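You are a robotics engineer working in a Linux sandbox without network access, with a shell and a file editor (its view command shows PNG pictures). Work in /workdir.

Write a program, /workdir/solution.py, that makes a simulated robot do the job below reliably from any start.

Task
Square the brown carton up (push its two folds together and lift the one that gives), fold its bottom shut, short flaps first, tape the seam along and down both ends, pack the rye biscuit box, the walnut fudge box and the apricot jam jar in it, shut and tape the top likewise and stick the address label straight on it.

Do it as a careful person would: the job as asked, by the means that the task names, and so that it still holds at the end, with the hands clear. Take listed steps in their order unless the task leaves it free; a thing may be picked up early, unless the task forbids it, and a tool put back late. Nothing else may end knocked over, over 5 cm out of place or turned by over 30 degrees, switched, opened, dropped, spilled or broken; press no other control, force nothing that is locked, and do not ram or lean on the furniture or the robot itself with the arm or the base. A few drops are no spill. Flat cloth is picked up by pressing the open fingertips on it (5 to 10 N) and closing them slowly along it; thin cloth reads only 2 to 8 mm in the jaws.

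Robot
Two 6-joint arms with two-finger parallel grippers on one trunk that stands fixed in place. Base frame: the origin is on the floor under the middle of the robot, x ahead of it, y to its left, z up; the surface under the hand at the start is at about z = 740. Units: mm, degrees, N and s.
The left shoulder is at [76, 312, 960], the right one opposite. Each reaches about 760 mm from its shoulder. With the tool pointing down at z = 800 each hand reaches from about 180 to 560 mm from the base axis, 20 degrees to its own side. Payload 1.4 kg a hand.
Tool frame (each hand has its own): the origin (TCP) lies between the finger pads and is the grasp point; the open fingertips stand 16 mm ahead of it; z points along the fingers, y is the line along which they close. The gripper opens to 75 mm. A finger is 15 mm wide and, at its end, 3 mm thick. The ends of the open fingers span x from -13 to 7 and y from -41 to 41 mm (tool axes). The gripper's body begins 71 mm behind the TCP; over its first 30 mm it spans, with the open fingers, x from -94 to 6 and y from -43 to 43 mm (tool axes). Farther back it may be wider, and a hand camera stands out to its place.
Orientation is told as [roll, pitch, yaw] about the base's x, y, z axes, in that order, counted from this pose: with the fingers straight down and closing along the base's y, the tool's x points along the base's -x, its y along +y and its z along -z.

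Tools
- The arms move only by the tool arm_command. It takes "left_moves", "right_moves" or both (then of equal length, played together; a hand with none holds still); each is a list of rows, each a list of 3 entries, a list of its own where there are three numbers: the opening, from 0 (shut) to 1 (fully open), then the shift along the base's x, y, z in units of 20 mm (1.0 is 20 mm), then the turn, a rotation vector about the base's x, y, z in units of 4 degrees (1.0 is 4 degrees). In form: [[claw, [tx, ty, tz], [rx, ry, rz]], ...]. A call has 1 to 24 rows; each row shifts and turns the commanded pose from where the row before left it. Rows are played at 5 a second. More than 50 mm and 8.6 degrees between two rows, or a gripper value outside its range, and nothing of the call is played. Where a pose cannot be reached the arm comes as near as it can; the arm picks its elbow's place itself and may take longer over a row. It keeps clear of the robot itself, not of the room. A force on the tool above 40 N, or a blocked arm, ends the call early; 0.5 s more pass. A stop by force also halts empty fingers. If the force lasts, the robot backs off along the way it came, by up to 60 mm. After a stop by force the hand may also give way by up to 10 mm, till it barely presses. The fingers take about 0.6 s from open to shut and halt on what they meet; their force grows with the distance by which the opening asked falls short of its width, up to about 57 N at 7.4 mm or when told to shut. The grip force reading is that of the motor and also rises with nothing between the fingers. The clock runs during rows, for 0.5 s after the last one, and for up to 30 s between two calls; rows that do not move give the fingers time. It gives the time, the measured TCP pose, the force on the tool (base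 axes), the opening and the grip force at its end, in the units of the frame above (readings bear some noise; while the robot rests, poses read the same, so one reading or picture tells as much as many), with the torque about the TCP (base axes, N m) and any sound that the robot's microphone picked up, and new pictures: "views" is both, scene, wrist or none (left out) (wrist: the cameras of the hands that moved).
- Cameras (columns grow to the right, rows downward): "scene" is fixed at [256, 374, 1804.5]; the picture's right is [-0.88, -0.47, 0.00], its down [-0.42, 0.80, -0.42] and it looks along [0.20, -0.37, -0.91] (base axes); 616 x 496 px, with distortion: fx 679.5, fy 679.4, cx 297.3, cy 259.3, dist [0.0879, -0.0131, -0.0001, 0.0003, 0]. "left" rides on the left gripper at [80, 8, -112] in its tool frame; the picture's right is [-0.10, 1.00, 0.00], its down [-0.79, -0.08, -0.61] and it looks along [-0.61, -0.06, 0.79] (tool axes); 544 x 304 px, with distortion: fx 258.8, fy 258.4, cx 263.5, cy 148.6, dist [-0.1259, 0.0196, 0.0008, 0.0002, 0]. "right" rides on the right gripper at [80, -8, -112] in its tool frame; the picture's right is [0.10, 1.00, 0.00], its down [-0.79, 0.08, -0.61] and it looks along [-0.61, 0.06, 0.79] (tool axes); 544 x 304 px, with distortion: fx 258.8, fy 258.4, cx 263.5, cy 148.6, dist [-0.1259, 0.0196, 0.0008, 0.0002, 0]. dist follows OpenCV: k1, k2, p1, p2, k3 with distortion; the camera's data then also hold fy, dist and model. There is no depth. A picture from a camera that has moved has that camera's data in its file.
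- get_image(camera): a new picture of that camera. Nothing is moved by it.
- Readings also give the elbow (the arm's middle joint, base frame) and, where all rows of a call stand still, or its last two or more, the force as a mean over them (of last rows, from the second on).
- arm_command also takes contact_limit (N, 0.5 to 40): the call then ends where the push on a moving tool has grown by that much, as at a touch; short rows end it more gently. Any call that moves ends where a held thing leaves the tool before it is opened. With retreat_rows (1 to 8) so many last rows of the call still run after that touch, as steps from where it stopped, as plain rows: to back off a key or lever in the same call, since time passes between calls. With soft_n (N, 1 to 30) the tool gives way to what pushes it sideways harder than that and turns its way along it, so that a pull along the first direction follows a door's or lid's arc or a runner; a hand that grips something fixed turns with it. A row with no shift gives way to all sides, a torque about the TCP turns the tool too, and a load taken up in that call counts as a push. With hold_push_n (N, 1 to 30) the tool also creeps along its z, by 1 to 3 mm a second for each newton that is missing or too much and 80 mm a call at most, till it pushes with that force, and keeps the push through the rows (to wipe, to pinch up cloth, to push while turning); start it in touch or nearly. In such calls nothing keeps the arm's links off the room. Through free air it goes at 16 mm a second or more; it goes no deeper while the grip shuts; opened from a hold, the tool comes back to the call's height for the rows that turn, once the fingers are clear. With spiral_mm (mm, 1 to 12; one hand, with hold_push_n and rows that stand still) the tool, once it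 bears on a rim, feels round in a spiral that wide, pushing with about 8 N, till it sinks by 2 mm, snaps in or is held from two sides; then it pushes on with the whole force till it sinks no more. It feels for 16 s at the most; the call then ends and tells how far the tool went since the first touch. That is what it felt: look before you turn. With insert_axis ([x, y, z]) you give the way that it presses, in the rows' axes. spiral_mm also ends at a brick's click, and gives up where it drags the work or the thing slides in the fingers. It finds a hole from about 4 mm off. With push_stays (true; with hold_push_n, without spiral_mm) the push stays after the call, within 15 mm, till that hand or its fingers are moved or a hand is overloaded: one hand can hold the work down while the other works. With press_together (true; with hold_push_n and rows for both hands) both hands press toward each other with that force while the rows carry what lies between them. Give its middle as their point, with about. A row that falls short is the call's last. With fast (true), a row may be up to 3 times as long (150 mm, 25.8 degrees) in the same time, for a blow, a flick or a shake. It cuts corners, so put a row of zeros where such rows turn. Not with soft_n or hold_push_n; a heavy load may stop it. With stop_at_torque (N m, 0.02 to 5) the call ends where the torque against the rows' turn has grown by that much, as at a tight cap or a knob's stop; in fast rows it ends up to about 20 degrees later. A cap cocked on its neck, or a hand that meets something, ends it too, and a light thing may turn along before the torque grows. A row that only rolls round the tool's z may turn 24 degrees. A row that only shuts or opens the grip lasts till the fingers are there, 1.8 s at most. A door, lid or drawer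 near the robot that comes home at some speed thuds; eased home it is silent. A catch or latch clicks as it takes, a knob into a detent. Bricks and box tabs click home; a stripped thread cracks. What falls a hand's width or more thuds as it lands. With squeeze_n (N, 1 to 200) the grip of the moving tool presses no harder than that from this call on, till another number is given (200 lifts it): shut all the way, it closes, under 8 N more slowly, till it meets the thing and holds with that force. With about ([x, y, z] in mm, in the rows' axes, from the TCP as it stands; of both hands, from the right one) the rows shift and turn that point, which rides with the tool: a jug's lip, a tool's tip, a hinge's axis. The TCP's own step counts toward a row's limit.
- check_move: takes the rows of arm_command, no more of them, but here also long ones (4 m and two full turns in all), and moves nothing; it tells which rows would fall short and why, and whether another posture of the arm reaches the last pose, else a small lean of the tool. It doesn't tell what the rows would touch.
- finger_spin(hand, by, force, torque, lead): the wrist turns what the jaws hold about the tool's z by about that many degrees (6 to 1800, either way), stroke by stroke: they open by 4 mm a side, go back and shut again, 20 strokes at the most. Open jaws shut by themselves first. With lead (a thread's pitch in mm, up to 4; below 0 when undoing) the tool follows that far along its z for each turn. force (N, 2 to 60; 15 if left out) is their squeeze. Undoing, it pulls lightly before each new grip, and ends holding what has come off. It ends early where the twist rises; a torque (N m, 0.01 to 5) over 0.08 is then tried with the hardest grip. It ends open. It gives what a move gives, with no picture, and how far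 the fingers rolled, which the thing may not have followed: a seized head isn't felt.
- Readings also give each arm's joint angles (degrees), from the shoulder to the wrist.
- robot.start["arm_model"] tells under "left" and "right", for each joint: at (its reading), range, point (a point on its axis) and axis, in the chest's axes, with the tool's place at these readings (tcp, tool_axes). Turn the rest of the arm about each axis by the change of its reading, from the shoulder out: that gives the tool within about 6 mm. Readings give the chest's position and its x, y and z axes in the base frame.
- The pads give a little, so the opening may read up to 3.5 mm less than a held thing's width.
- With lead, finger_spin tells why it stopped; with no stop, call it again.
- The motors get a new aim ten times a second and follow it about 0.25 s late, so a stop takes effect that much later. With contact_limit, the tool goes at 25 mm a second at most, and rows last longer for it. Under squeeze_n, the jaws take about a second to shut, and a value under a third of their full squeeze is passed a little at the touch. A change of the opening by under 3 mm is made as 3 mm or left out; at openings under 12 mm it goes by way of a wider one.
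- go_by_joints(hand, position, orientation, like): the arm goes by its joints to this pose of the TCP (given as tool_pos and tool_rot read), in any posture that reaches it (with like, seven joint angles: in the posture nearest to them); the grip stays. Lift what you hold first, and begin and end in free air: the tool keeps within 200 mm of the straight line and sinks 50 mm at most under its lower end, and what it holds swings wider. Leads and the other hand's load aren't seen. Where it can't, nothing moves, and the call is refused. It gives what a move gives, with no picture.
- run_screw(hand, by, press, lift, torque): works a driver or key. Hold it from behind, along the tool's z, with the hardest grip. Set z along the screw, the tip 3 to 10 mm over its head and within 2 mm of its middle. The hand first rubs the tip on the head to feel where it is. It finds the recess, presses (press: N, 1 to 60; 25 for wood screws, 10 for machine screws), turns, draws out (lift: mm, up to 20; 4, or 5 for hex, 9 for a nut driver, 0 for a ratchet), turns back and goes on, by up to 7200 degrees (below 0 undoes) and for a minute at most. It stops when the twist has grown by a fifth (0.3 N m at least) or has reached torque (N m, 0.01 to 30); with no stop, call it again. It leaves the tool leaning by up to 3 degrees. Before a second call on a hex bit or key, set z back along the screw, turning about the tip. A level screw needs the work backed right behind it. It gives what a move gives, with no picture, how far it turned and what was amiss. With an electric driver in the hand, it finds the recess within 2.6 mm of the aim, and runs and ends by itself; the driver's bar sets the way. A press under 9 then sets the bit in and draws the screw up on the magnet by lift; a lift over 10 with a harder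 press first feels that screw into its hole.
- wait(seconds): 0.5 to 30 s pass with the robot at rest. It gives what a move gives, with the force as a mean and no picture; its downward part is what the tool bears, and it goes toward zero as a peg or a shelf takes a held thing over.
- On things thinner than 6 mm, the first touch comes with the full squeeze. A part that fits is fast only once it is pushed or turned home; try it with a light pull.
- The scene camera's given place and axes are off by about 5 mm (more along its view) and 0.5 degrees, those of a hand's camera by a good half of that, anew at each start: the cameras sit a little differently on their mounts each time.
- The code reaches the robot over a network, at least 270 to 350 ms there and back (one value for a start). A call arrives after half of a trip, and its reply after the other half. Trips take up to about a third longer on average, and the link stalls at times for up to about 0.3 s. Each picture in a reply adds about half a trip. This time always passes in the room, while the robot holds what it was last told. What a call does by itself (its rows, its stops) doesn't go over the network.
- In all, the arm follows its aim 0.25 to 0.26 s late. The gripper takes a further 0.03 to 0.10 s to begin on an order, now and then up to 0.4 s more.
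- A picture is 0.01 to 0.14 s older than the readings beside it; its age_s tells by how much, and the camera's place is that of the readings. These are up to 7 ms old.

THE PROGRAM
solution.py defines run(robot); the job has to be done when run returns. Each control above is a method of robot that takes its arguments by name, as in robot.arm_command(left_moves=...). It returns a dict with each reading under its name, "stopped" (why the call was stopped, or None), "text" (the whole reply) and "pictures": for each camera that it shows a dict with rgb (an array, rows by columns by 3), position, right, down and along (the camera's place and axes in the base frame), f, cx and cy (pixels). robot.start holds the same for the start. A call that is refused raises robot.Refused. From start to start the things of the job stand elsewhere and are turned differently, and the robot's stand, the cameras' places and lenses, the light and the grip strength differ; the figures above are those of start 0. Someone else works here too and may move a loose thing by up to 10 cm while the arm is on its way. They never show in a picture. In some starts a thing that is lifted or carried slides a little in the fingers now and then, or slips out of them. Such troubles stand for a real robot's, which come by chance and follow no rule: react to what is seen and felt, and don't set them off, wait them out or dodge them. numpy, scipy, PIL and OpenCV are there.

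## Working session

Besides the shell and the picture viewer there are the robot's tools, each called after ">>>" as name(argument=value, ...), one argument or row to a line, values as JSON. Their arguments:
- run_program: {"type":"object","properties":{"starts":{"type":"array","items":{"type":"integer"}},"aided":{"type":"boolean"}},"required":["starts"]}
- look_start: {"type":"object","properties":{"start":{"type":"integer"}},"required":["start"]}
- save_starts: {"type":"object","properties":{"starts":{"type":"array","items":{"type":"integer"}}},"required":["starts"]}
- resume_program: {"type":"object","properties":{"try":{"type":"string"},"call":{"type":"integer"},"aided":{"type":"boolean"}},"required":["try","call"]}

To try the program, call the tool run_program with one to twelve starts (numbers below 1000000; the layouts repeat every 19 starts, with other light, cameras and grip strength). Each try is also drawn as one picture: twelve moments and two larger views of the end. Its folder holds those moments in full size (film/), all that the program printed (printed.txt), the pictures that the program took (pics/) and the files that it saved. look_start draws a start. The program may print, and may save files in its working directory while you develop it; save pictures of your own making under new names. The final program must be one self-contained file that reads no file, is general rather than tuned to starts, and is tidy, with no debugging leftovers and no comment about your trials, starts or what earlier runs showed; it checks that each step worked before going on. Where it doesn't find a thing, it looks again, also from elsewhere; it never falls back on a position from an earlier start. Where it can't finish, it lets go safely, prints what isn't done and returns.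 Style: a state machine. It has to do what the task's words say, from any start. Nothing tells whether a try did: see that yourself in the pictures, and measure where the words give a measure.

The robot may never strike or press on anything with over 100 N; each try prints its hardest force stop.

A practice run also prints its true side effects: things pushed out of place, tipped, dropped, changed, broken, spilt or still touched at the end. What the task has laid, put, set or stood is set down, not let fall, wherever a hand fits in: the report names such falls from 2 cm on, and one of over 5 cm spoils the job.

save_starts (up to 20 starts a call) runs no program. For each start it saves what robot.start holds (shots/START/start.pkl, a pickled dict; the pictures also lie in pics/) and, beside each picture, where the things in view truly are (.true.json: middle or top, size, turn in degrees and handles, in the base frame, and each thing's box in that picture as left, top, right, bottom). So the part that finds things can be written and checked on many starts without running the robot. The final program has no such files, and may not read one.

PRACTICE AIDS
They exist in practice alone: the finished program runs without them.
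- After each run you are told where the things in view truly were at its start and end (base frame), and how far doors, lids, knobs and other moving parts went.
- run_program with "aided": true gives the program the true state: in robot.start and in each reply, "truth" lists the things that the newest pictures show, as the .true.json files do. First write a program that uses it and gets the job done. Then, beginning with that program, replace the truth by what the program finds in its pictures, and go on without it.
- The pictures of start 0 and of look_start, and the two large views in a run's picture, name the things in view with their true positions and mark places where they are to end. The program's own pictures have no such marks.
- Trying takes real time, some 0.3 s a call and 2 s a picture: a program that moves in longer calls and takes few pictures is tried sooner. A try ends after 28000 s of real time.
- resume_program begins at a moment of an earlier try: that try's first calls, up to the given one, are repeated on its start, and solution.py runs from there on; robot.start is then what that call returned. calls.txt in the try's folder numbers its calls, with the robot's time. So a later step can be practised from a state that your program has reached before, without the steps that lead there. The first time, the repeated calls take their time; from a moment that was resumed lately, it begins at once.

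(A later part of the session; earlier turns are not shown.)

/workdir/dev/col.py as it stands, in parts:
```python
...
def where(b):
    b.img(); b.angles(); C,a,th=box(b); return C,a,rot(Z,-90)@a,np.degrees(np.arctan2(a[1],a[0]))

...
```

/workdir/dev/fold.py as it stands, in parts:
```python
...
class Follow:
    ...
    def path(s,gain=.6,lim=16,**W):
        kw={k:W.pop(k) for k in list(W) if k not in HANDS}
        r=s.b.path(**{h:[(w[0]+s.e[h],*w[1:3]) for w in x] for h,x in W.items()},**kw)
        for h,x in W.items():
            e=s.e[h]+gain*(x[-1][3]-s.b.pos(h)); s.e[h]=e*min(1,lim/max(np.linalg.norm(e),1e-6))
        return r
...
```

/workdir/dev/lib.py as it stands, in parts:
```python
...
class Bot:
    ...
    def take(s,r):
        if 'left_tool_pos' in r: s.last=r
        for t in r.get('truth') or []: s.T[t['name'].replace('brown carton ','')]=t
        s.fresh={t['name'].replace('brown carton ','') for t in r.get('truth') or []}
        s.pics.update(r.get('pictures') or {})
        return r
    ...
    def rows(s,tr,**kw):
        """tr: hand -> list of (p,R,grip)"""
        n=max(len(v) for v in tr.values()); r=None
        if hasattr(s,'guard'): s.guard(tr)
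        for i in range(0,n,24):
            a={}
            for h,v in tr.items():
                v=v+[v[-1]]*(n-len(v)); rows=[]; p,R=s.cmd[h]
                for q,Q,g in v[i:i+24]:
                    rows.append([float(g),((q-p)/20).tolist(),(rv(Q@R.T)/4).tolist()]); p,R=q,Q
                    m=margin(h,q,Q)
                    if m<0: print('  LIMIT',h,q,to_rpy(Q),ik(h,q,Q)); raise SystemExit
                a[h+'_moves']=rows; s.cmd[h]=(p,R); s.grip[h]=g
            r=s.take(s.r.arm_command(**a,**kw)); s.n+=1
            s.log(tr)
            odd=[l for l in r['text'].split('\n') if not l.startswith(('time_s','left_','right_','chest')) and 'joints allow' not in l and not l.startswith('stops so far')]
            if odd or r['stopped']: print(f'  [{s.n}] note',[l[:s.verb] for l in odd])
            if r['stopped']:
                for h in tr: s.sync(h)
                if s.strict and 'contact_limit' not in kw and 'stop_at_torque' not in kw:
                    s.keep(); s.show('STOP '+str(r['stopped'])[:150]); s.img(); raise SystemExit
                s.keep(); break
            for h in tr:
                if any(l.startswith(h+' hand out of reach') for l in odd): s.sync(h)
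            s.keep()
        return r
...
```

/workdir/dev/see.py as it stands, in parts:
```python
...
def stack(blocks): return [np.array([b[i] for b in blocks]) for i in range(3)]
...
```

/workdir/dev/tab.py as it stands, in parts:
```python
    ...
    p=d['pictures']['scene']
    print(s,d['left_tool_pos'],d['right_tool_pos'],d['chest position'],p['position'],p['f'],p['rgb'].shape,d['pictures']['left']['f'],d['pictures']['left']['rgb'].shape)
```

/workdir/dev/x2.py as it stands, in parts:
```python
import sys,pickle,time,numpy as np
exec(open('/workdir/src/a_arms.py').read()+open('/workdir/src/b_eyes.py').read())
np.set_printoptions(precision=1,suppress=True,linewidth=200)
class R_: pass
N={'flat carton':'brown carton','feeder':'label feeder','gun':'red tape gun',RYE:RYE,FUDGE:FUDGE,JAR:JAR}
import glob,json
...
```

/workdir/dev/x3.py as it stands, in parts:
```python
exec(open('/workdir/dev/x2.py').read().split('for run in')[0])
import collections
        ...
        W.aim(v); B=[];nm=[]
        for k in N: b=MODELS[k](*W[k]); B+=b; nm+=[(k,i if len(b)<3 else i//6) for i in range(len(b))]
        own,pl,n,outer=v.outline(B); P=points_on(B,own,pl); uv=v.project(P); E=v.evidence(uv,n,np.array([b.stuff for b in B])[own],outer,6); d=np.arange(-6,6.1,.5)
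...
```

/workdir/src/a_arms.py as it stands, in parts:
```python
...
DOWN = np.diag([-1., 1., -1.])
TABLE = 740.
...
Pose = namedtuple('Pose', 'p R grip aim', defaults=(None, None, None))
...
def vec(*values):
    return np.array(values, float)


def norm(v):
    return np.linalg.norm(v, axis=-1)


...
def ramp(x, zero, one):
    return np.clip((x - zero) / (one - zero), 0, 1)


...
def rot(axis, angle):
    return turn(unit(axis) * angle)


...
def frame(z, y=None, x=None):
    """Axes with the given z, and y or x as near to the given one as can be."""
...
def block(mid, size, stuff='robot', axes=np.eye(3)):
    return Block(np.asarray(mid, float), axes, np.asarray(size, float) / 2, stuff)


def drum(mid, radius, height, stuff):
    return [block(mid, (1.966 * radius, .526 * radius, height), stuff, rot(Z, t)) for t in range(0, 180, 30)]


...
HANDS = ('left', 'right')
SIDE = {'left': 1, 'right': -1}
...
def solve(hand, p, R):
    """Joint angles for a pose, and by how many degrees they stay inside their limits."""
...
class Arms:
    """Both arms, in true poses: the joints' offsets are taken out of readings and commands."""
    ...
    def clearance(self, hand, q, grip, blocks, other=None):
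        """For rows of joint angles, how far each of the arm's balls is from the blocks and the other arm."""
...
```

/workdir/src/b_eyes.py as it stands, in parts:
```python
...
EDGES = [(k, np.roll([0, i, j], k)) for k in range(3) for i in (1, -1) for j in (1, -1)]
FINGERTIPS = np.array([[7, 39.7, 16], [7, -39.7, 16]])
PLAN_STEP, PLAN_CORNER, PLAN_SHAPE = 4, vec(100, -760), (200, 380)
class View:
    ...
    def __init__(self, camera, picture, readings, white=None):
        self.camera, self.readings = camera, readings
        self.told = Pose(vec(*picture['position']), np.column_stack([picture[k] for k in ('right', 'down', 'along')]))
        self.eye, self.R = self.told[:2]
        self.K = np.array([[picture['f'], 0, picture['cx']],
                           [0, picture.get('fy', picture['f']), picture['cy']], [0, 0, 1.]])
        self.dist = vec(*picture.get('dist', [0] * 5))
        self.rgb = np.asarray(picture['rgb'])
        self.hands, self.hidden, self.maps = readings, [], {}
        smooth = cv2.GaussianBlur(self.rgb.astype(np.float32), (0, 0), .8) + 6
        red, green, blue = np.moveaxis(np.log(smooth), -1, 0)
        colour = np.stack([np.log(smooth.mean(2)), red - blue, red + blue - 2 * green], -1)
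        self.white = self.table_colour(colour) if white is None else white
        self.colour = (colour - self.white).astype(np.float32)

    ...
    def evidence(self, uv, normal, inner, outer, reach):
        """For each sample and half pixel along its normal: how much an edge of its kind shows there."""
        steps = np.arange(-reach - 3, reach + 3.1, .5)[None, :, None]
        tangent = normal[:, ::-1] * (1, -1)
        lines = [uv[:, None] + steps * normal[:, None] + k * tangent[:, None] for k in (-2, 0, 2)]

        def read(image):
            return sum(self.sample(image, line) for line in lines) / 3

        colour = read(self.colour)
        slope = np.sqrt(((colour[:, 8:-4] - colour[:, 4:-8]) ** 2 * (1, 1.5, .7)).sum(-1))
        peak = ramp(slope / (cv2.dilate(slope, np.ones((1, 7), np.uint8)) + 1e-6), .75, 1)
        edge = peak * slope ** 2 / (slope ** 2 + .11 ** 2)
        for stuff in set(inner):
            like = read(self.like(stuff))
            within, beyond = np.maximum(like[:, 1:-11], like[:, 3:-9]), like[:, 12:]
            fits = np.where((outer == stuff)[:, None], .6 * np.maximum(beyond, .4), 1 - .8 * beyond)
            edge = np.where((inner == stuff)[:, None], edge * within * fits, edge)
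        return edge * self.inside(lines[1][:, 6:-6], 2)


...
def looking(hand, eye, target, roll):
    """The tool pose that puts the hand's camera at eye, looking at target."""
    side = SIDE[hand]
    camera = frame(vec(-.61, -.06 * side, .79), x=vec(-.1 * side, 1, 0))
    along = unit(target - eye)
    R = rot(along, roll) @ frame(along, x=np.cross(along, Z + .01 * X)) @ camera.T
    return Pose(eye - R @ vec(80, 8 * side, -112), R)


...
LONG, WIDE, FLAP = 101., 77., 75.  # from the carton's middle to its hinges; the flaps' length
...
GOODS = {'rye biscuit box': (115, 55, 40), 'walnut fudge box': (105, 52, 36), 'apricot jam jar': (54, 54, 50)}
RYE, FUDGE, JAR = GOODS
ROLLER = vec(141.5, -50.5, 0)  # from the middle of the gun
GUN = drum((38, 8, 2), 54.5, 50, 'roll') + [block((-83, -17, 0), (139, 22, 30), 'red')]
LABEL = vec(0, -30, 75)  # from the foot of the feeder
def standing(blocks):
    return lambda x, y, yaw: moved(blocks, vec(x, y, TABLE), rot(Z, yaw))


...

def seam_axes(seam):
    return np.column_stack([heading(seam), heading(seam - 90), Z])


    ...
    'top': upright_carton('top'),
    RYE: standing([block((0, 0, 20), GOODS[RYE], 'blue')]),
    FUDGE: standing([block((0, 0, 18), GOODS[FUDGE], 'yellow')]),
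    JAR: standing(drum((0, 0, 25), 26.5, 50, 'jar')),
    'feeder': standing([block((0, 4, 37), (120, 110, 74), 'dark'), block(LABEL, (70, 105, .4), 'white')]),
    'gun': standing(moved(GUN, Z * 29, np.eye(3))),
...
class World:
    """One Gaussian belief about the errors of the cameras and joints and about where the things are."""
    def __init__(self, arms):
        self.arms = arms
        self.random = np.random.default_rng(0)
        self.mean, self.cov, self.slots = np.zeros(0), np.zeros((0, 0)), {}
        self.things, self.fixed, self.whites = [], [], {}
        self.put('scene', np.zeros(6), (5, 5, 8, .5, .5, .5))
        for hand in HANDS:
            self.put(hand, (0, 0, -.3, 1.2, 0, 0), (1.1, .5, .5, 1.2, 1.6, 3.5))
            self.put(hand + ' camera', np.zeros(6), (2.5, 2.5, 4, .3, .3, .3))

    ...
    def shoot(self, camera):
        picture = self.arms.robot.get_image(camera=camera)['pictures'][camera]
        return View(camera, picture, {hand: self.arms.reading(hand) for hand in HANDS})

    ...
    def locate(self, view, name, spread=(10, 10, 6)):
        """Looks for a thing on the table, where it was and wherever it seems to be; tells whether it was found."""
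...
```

View /workdir/v/a.png

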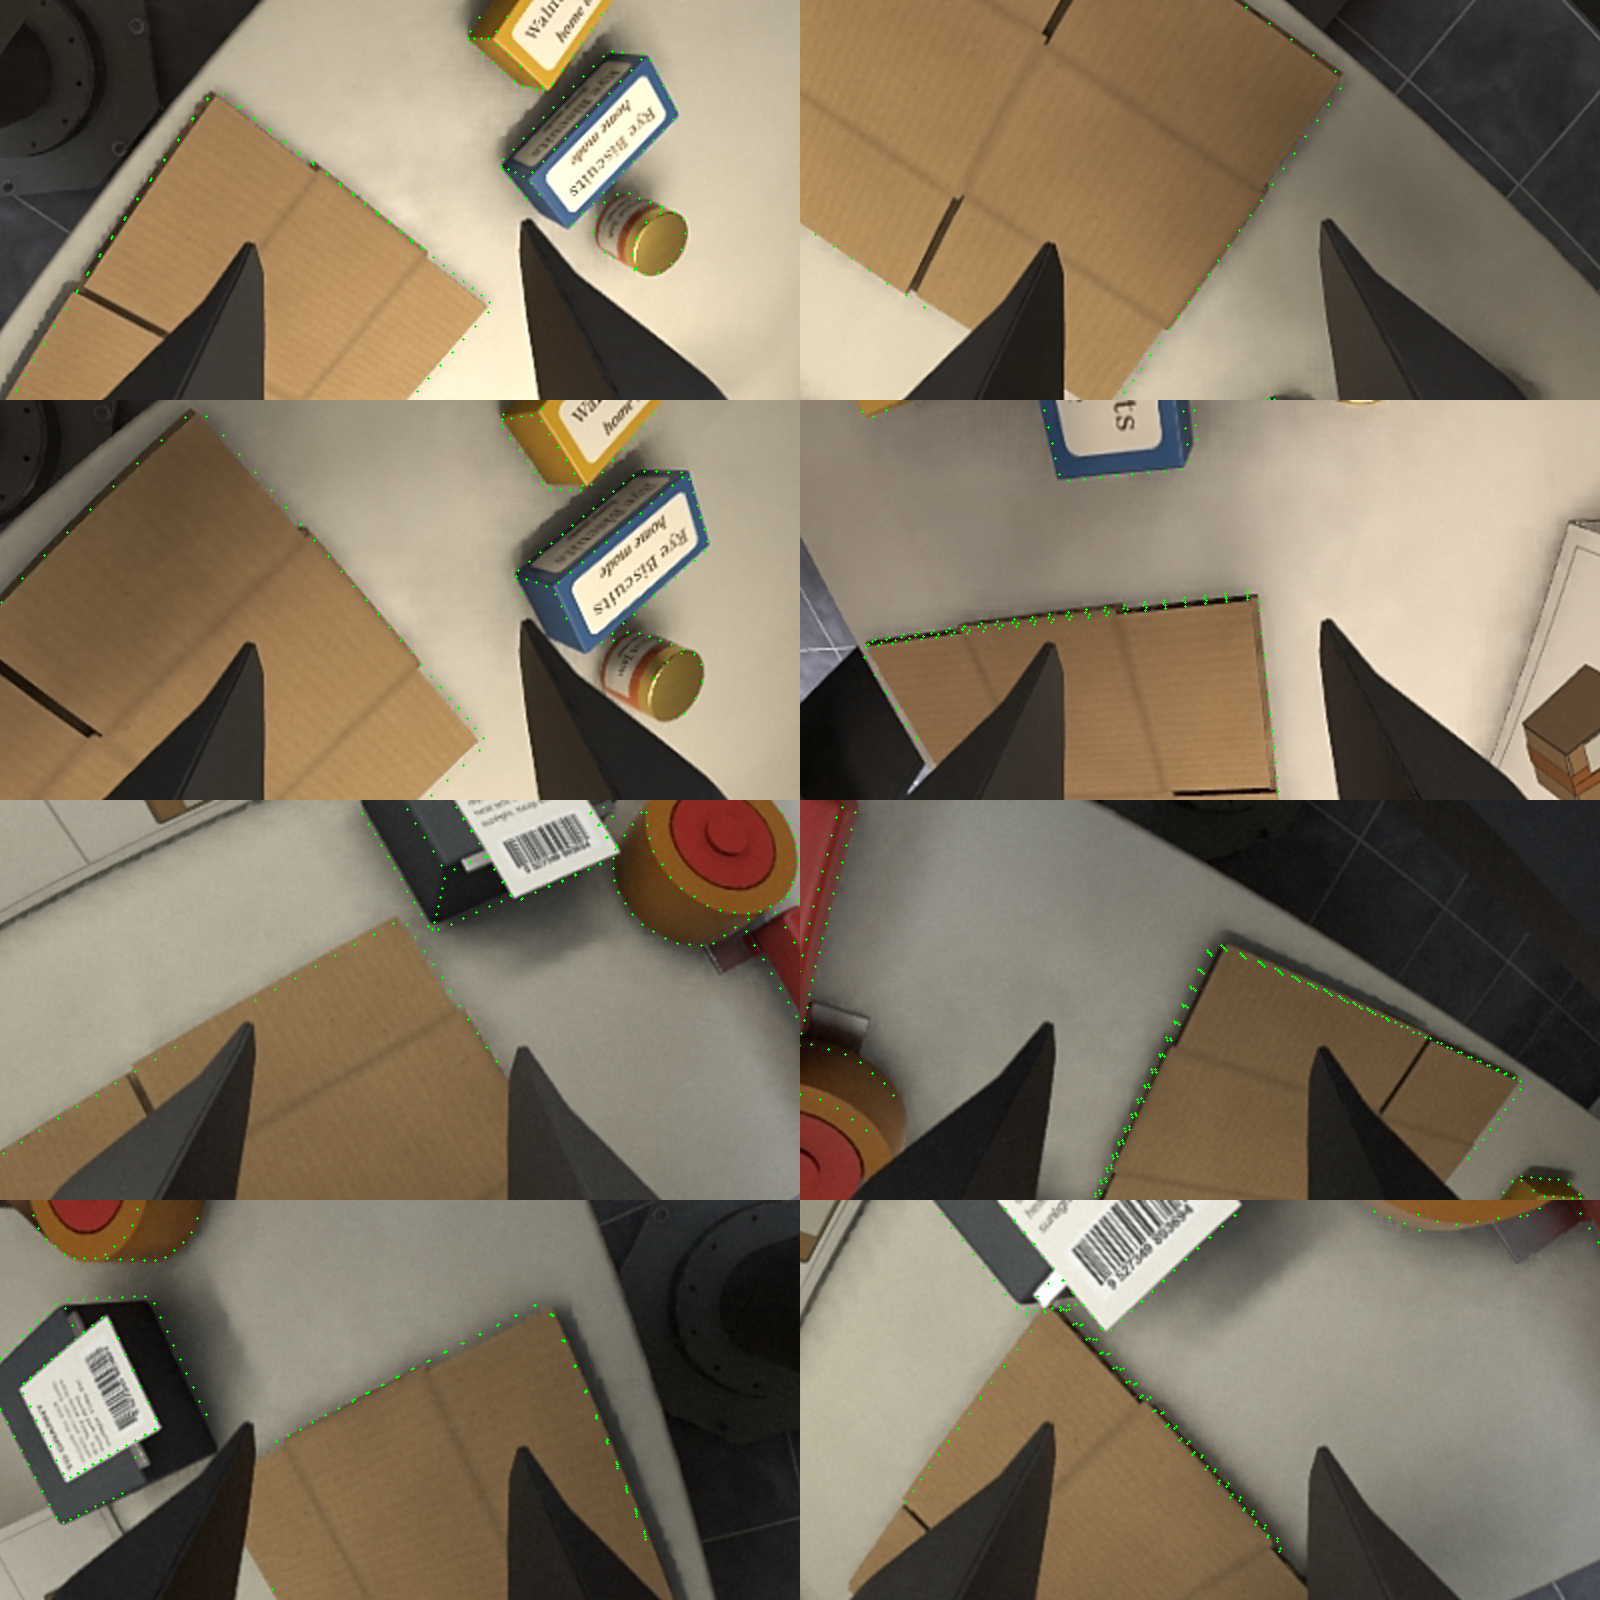

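```bash
cd /workdir; python3 - <<'E'
import re
s=open('src/b_eyes.py').read()
s=s.replace("""        smooth = cv2.GaussianBlur(self.rgb.astype(np.float32), (0, 0), .8) + 6
        red, green, blue = np.moveaxis(np.log(smooth), -1, 0)
        colour = np.stack([np.log(smooth.mean(2)), red - blue, red + blue - 2 * green], -1)
""","""        self.smooth = cv2.GaussianBlur(self.rgb.astype(np.float32), (0, 0), .8) + 6
        red, green, blue = np.moveaxis(np.log(self.smooth), -1, 0)
        colour = np.stack([np.log(self.smooth.mean(2)), red - blue, red + blue - 2 * green], -1)
""")
s=s.replace("""        colour = read(self.colour)
        slope = np.sqrt(((colour[:, 8:-4] - colour[:, 4:-8]) ** 2 * (1, 1.5, .7)).sum(-1))
        peak = ramp(slope / (cv2.dilate(slope, np.ones((1, 7), np.uint8)) + 1e-6), .75, 1)
""","""        rgb = read(self.smooth)
        change = rgb[:, 8:-4] - rgb[:, 4:-8]
        red, green, blue = np.moveaxis(2 * change / (rgb[:, 8:-4] + rgb[:, 4:-8]), -1, 0)
        slope = np.sqrt((red + green + blue) ** 2 / 9 + 1.5 * (red - blue) ** 2 + .7 * (red + blue - 2 * green) ** 2)
        steep = norm(change)
        peak = ramp(steep / (cv2.dilate(steep, np.ones((1, 7), np.uint8)) + 1e-6), .75, 1)
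""")
s=s.replace("""def seam_axes(seam):""","""def flat_carton():
    blocks = []
    for mid, height, tilt, length, width in ((0, 1.8, 0, 200, 106), (175, 4.3, 2, 150, 98),
                                             (-25, 8, 2, 150, 98), (150, 10.8, 0, 200, 106)):
        for size in ((length, width, 3.5), (length - 6, width + 2 * FLAP + 2, 3.5)):
            blocks.append(block((mid, 0, height), size, 'card', rot(Y, -tilt)))
    return blocks


def seam_axes(seam):""")
s=re.sub(r"'flat carton': standing\(\[block.*\n","'flat carton': standing(flat_carton()),\n",s)
open('src/b_eyes.py','w').write(s)
s=open('dev/x3.py').read().replace("i if len(b)<3 else i//6","i if len(b)<3 or k=='flat carton' else i//6")
open('dev/x3.py','w').write(s)
E
timeout 500 python3 dev/x3.py
```

```text
left [-0.1  3.1  1.7 -0.1 -0.   0.1]
right [-0.5 -0.5 -1.5  0.  -0.  -0. ]
   scene [ 0.8  2.2  4.7 -0.5  0.2 -0.7]
   left [-0.7  1.  -1.6  2.3 -0.8 -5.6]
   left camera [-1.3  3.   6.1  0.   0.4  0.4]
   right [ 0.7  0.4 -1.   0.9  2.   0.7]
   right camera [-1.2 -0.7  1.2 -0.1  0.4 -0. ]
left [-0.6 -0.5  0.8  0.  -0.   0. ]
right [ 1.3 -1.6 -1.2  0.1  0.1  0. ]
   scene [ 2.4  0.3 -0.1 -0.3  0.6 -0.5]
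   left [-0.   0.4 -0.7  0.8  0.4  1.3]
   left camera [-0.9 -0.7  3.8  0.   0.1  0.1]
   right [-1.3  0.8 -0.4  1.3 -1.2  3.9]
   right camera [ 3.2 -2.2  0.2 -0.3 -0.7 -0.3]
(False, ('apricot jam jar', 0), 0) 214 -2.0 +- 3.0
(False, ('feeder', 0), (-1, -1, 0)) 56 -0.7 +- 2.6
(False, ('feeder', 0), (-1, 0, -1)) 126 0.0 +- 3.1
(False, ('feeder', 0), (-1, 0, 1)) 164 -0.2 +- 2.3
(False, ('feeder', 0), (-1, 1, 0)) 49 -0.4 +- 3.7
(False, ('feeder', 0), (0, -1, -1)) 30 1.6 +- 3.6
(False, ('feeder', 0), (0, -1, 1)) 25 -0.6 +- 1.8
(False, ('feeder', 0), (0, 1, 1)) 165 -1.4 +- 1.7
(False, ('feeder', 0), (1, -1, 0)) 24 -1.7 +- 2.4
(False, ('feeder', 0), (1, 0, 1)) 78 -1.8 +- 2.2
(False, ('feeder', 1), (-1, 0, -1)) 200 0.5 +- 1.6
(False, ('feeder', 1), (-1, 0, 1)) 188 0.4 +- 1.6
(False, ('feeder', 1), (0, -1, -1)) 153 -0.1 +- 1.2
(False, ('feeder', 1), (0, -1, 1)) 143 0.0 +- 1.7
(False, ('feeder', 1), (0, 1, -1)) 70 0.7 +- 1.4
(False, ('feeder', 1), (0, 1, 1)) 102 -0.3 +- 1.3
(False, ('feeder', 1), (1, 0, -1)) 105 0.4 +- 1.4
(False, ('feeder', 1), (1, 0, 1)) 113 0.1 +- 1.6
(False, ('flat carton', 0), (-1, 0, -1)) 128 2.2 +- 1.0
(False, ('flat carton', 1), (-1, 0, -1)) 105 1.3 +- 1.0
(False, ('flat carton', 1), (0, -1, -1)) 88 -0.2 +- 1.1
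(False, ('flat carton', 1), (0, -1, 1)) 276 -1.5 +- 2.1
(False, ('flat carton', 1), (0, 1, 1)) 220 -1.1 +- 2.0
(False, ('flat carton', 2), (1, 0, -1)) 150 0.7 +- 1.1
(False, ('flat carton', 3), (1, 0, -1)) 179 0.2 +- 1.4
(False, ('flat carton', 4), (-1, 0, -1)) 40 1.0 +- 1.7
(False, ('flat carton', 4), (-1, 0, 1)) 253 0.3 +- 2.1
(False, ('flat carton', 5), (-1, 0, -1)) 18 -0.5 +- 1.6
(False, ('flat carton', 5), (-1, 0, 1)) 267 -0.7 +- 1.9
(False, ('flat carton', 5), (0, -1, -1)) 40 1.7 +- 0.6
(False, ('flat carton', 5), (0, -1, 1)) 115 0.6 +- 1.6
(False, ('flat carton', 5), (0, 1, 1)) 165 0.3 +- 1.4
(False, ('flat carton', 5), (1, 0, -1)) 169 0.9 +- 1.6
(False, ('flat carton', 5), (1, 0, 1)) 385 1.0 +- 2.2
(False, ('flat carton', 6), (1, 0, -1)) 53 1.5 +- 1.6
(False, ('flat carton', 6), (1, 0, 1)) 146 -1.1 +- 2.9
(False, ('flat carton', 7), (-1, 0, -1)) 219 2.4 +- 1.2
(False, ('flat carton', 7), (-1, 0, 1)) 362 2.5 +- 2.4
(False, ('flat carton', 7), (0, -1, -1)) 79 2.1 +- 0.5
(False, ('flat carton', 7), (0, -1, 1)) 349 1.0 +- 1.7
(False, ('flat carton', 7), (0, 1, -1)) 24 0.3 +- 1.7
(False, ('flat carton', 7), (0, 1, 1)) 743 -0.4 +- 1.9
(False, ('flat carton', 7), (1, 0, -1)) 61 -0.1 +- 1.7
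(False, ('flat carton', 7), (1, 0, 1)) 159 -1.2 +- 3.1
(False, ('gun', 0), 0) 267 -1.1 +- 3.6
(False, ('gun', 1), 0) 392 -1.1 +- 3.0
(False, ('rye biscuit box', 0), 0) 555 -1.0 +- 2.8
(False, ('walnut fudge box', 0), 0) 593 -1.4 +- 2.7
(True, ('apricot jam jar', 0), 0) 29 -2.6 +- 4.3
(True, ('feeder', 0), (0, 1, 1)) 18 -0.6 +- 0.8
(True, ('feeder', 1), (-1, 0, -1)) 16 -0.2 +- 0.4
(True, ('feeder', 1), (-1, 0, 1)) 16 -0.1 +- 0.5
(True, ('feeder', 1), (1, 0, -1)) 16 0.6 +- 0.3
(True, ('feeder', 1), (1, 0, 1)) 16 0.6 +- 0.3
(True, ('flat carton', 1), (0, -1, -1)) 30 -2.1 +- 0.7
(True, ('flat carton', 1), (0, 1, 1)) 21 0.1 +- 0.2
(True, ('flat carton', 5), (-1, 0, 1)) 22 0.4 +- 0.9
(True, ('flat carton', 5), (1, 0, -1)) 22 2.6 +- 0.8
(True, ('flat carton', 5), (1, 0, 1)) 22 2.7 +- 0.3
(True, ('flat carton', 6), (1, 0, 1)) 17 1.6 +- 0.5
(True, ('flat carton', 7), (-1, 0, 1)) 22 3.0 +- 0.2
(True, ('flat carton', 7), (0, -1, -1)) 23 -0.6 +- 0.3
(True, ('flat carton', 7), (0, 1, 1)) 30 0.1 +- 0.2
(True, ('flat carton', 7), (1, 0, 1)) 24 0.5 +- 1.0
(True, ('gun', 0), 0) 48 -2.3 +- 2.3
(True, ('gun', 1), 0) 48 -1.8 +- 2.7
(True, ('rye biscuit box', 0), 0) 53 -1.6 +- 4.2
(True, ('walnut fudge box', 0), 0) 55 -1.4 +- 3.4
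```

```bash
cd /workdir; python3 - <<'E'
s=open('src/b_eyes.py').read()
s=s.replace("[[7, 39.7, 16], [7, -39.7, 16]]","[[7, 38.8, 16], [7, -38.8, 16]]")
s=s.replace("""    for mid, height, tilt, length, width in ((0, 1.8, 0, 200, 106), (175, 4.3, 2, 150, 98),
                                             (-25, 8, 2, 150, 98), (150, 10.8, 0, 200, 106)):
        for size in ((length, width, 3.5), (length - 6, width + 2 * FLAP + 2, 3.5)):
""","""    for mid, height, tilt, length, width in ((0, 1.8, 0, 202, 106), (175, 4.3, 2, 152, 98),
                                             (-24.5, 8, 2, 152, 98), (149, 10.8, 0, 202, 106)):
        for size in ((length, width, 3.5), (length - 6, width + 2 * FLAP + 1.5, 3.5)):
""")
s=s.replace("(0, 0, -.3, 1.2, 0, 0), (1.1, .5, .5, 1.2, 1.6, 3.5)","(0, .6, -.7, 1.2, 0, 0), (1, .35, .5, 1, 1.6, 3.5)")
s=s.replace("block((0, 0, 20), GOODS[RYE], 'blue')","block((0, 0, 19.7), (113.5, 53.5, 39.4), 'blue')").replace("block((0, 0, 18), GOODS[FUDGE], 'yellow')","block((0, 0, 17.7), (103.5, 50.5, 35.4), 'yellow')").replace("drum((0, 0, 25), 26.5, 50","drum((0, 0, 25), 25.5, 49").replace("(120, 110, 74)","(119, 109, 74)").replace("drum((38, 8, 2), 54.5, 50, 'roll') + [block((-83, -17, 0), (139, 22, 30), 'red')]","drum((38, 8, 2), 54, 49, 'roll') + [block((-83, -17, 0), (138, 21, 28), 'red')]")
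s=s.replace("""    \"\"\"The tool pose that puts the hand's camera at eye, looking at target.\"\"\"""","""    \"\"\"The tool pose that puts the hand's camera at eye and shows the target just past the fingertips.\"\"\"""").replace("frame(vec(-.61, -.06 * side, .79), x=","frame(vec(-.43, -.04 * side, .93), x=")
open('src/b_eyes.py','w').write(s)
E
cat > src/c_job.py <<'E'
# ---------------------------------------------------------------- the job

PARK = {hand: Pose(vec(250, 560 * SIDE[hand], 955), rot(Z, 50 * SIDE[hand]) @ DOWN, 1) for hand in HANDS}


class Job:
    def __init__(self, robot):
        self.arms = Arms(robot)
        self.world = World(self.arms)

    def travel(self, hand, pose, *but, **options):
        self.arms.travel(hand, pose, self.world.blocks(*but), **options)

    def viewpoint(self, hand, eyes, target, wrist=0, grip=1):
        """A free pose that shows the target from one of the places, with the wrist rolled about as asked."""
        best, blocks = (-np.inf, None), self.world.blocks()
        for rank, eye in enumerate(eyes):
            poses = [looking(hand, eye, target, roll) for roll in range(0, 360, 15)]
            q, spare = map(np.array, zip(*(solve(hand, pose.p, pose.R) for pose in poses)))
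            free = (spare > 3) & (self.arms.clearance(hand, q, grip, blocks).min(1) > 25)
            score = np.where(free, -np.abs(q[:, 5] - wrist) - 15 * rank, -np.inf)
            if score.max() > best[0]:
                best = (score.max(), poses[score.argmax()]._replace(grip=grip))
        return best[1]

    def survey(self):
        world = self.world
        world.fixed = [block((400, 0, 780), (600, 1400, 80)), block((700, 0, 900), (200, 900, 400))]
        for hand in HANDS:
            self.travel(hand, PARK[hand])
        view = world.shoot('scene'); self.views = [view]
        world.fixed = []
        world.locate(view, 'flat carton', (20, 20, 8))
        middle = vec(*world['flat carton'][:2], TABLE)
        world.fixed = [block((400, 0, 780), (600, 1400, 80)), block((max(middle[0] + 200, 540) + 150, 0, 900), (300, 900, 400))]
        for hand, centre in (('left', middle + vec(0, 170, 0)), ('right', middle + vec(50, -320, 0))):
            side = SIDE[hand]
            for eye, aim, wrist in (((60, 60, 330), (0, 50, 0), 0), ((-130, 110, 300), (20, 0, 0), 80), ((90, -110, 280), (0, 0, 0), -50),
                                    ((-60, -100, 300), (0, 40, 0), -90), ((30, 90, 260), (-20, -90, 0), 60), ((110, 20, 250), (-20, -20, 0), 0)):
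                eye = centre + vec(*eye) * (1, side, 1)
                home = vec(380, 260 * side, 1050)
                pose = self.viewpoint(hand, [eye + (home - eye) * k for k in (0, .2, .4, .7)], centre + vec(*aim) * (1, side, 1), wrist)
                if pose is not None:
                    self.travel(hand, pose)
                    self.views.append(world.shoot(hand))
            self.travel(hand, PARK[hand])
        return 'done'
E
cat > dev/harness.py <<'E'
"""development only: runs src/* with truth logging, a watchdog and saved states"""
import sys,os,signal,pickle,time,types,json,traceback,numpy as np
np.set_printoptions(precision=1,suppress=True,linewidth=220)
def load():
    m=types.ModuleType('prog'); sys.modules['prog']=m
    src=''.join(open('/workdir/src/'+f).read() for f in ('a_arms.py','b_eyes.py','c_job.py')); open('/workdir/v/prog.py','w').write(src)
    exec(compile(src,'/workdir/v/prog.py','exec'),m.__dict__); return m
class Spy:
    def __init__(s,r): s.r=r; s.start=r.start; s.Refused=r.Refused; s.n=0; s.T={}; s.fresh=set(); s.last=r.start; s.take(r.start)
    def take(s,x):
        if 'left_tool_pos' in x: s.last=x
        if x.get('truth'):
            for t in x['truth']: s.T[t['name'].replace('brown carton ','')]=t
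            s.fresh={t['name'].replace('brown carton ','') for t in x['truth']}
        return x
    def __getattr__(s,k):
        f=getattr(s.r,k)
        def g(**kw):
            if s.n>4000: raise SystemExit
            x=f(**kw); s.n+=1
            odd=[l for l in x['text'].split('\n') if l and not l.startswith(('time_s','left_','right_','chest','stops so far')) and 'joints allow' not in l]
            if k!='get_image' and (odd or x['stopped']): print(f'   [{s.n}]',[l[:130] for l in odd])
            return s.take(x)
        return g
def watchdog(t):
    def boom(*a): traceback.print_stack(a[1]); print('WATCHDOG'); sys.stdout.flush(); os._exit(1)
    try: signal.signal(signal.SIGVTALRM,boom); signal.setitimer(signal.ITIMER_VIRTUAL,t)
    except Exception as e: print('no watchdog',e)
E
cat > solution.py <<'E'
import sys; sys.path.insert(0,'/workdir/dev')
from harness import *
def run(robot):
    watchdog(120); P=load(); r=Spy(robot); j=P.Job(r); t=time.time()
    try: j.survey()
    finally:
        pickle.dump(([(v.camera,dict(position=v.told.p,right=v.told.R[:,0],down=v.told.R[:,1],along=v.told.R[:,2],f=v.K[0,0],fy=v.K[1,1],cx=v.K[0,2],cy=v.K[1,2],dist=v.dist,rgb=v.rgb),{h:tuple(x) for h,x in v.readings.items()}) for v in j.views],r.T),open('views.pkl','wb'))
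        print(len(j.views),'%.0f s real, %.0f cpu'%(time.time()-t,time.process_time()))
E
cat > dev/fake.py <<'E'
"""a robot that does as told, for dry runs"""
import pickle,numpy as np
from scipy.spatial.transform import Rotation as Rot
class Fake:
    class Refused(Exception): pass
    def __init__(s,n,pic=None):
        s.start=pickle.load(open(f'/workdir/shots/{n}/start.pkl','rb')); s.r=dict(s.start); s.r['text']=''; s.pic=pic; s.rows=0; s.calls=0; s.hook=None
    def arm_command(s,**kw):
        s.r=dict(s.r); s.calls+=1; n=max(len(kw.get(h+'_moves',[])) for h in ('left','right')); assert 1<=n<=24
        for i in range(n):
            for h in ('left','right'):
                if h+'_moves' not in kw: continue
                g,t,w=kw[h+'_moves'][i]; assert 0<=g<=1 and np.linalg.norm(t)<=2.5 and np.linalg.norm(w)<=2.15,(g,t,w)
                s.r[h+'_tool_pos']=np.array(s.r[h+'_tool_pos'])+20*np.array(t); s.r[h+'_finger_gap']=75*g
                s.r[h+'_tool_rot']=(Rot.from_rotvec(np.radians(4*np.array(w)))*Rot.from_euler('xyz',s.r[h+'_tool_rot'],degrees=True)).as_euler('xyz',degrees=True)
            s.rows+=1
            if s.hook: s.hook(s.r)
        return s.r
    def wait(s,seconds): return s.r
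    def get_image(s,camera): return {'pictures':{camera:s.start['pictures'][camera]}}
E
cat > dev/x4.py <<'E'
import sys; sys.path.insert(0,'/workdir/dev')
from harness import *; from fake import Fake
P=load()
for n in range(19):
    r=Fake(n); j=P.Job(r); t=time.time()
    try: j.survey(); e=''
    except Exception as x: e=repr(x)
    print(n,np.round(r.start['left_tool_pos']),np.round(r.start['right_tool_pos']),j.world['flat carton'] if 'flat carton' in j.world.things else None,len(j.views),r.rows,'%.1f'%(time.time()-t),e)
E
timeout 500 python3 dev/x4.py
```

```text
0 [325. 526. 957.] [ 354. -172.  957.] [462.7 -15.2 -93.8] 13 325 1.2 
1 [ 270.  289. 1028.] [273.   9. 957.] [ 336.7  107.3 -119.1] 13 372 1.2 
2 [336. 380. 957.] [273.   1. 957.] [375.3 160.5 -86.4] 13 334 1.1 
3 [313. 238. 992.] [270. -36. 957.] [ 369.8   44.  -107.5] 13 377 1.2 
4 [325. 400. 957.] [270.  46. 957.] [409.5 199.4 -84.9] 13 323 1.2 
5 [299. 260. 981.] [270. -38. 978.] [ 345.4   78.2 -110.7] 13 343 1.2 
6 [275. 348. 985.] [272.  20. 957.] [399.7 173.3 -98.8] 13 336 1.3 
7 [339. 202. 957.] [ 316. -110.  957.] [366.5  28.5 -90.5] 13 368 1.2 
8 [342. 390. 957.] [271.  43. 957.] [320.9 130.7 -85.3] 13 375 1.1 
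9 [248. 306. 957.] [273.  11. 957.] [470.9 191.2 -82. ] 13 315 1.3 
10 [ 227.  496. 1014.] [321. -95. 957.] [454.8  50.9 -81.1] 13 318 1.3 
11 [249. 308. 956.] [274.  12. 957.] [ 400.3  145.2 -106.9] 13 341 1.2 
12 [309. 299. 956.] [273. -11. 957.] [478.5 144.3 -63.7] 13 332 1.2 
13 [ 295.  265. 1026.] [270. -50. 957.] [ 387.8   50.4 -116.8] 13 346 1.3 
14 [334. 254. 994.] [272. -32. 980.] None 1 29 0.1 KeyError('flat carton')
15 [212. 512. 957.] [273. -26. 956.] [ 493.7   69.8 -120.2] 13 323 1.1 
16 [ 318.  328. 1007.] [274. -15. 957.] [ 355.7   55.5 -111.6] 13 374 1.1 
17 [ 293.  265. 1007.] [ 309. -365.  954.] [ 403.7  113.4 -121. ] 13 332 1.2 
18 [158. 538. 994.] [271.  36. 957.] [356.5 164.2 -87.1] 13 334 1.1 
```

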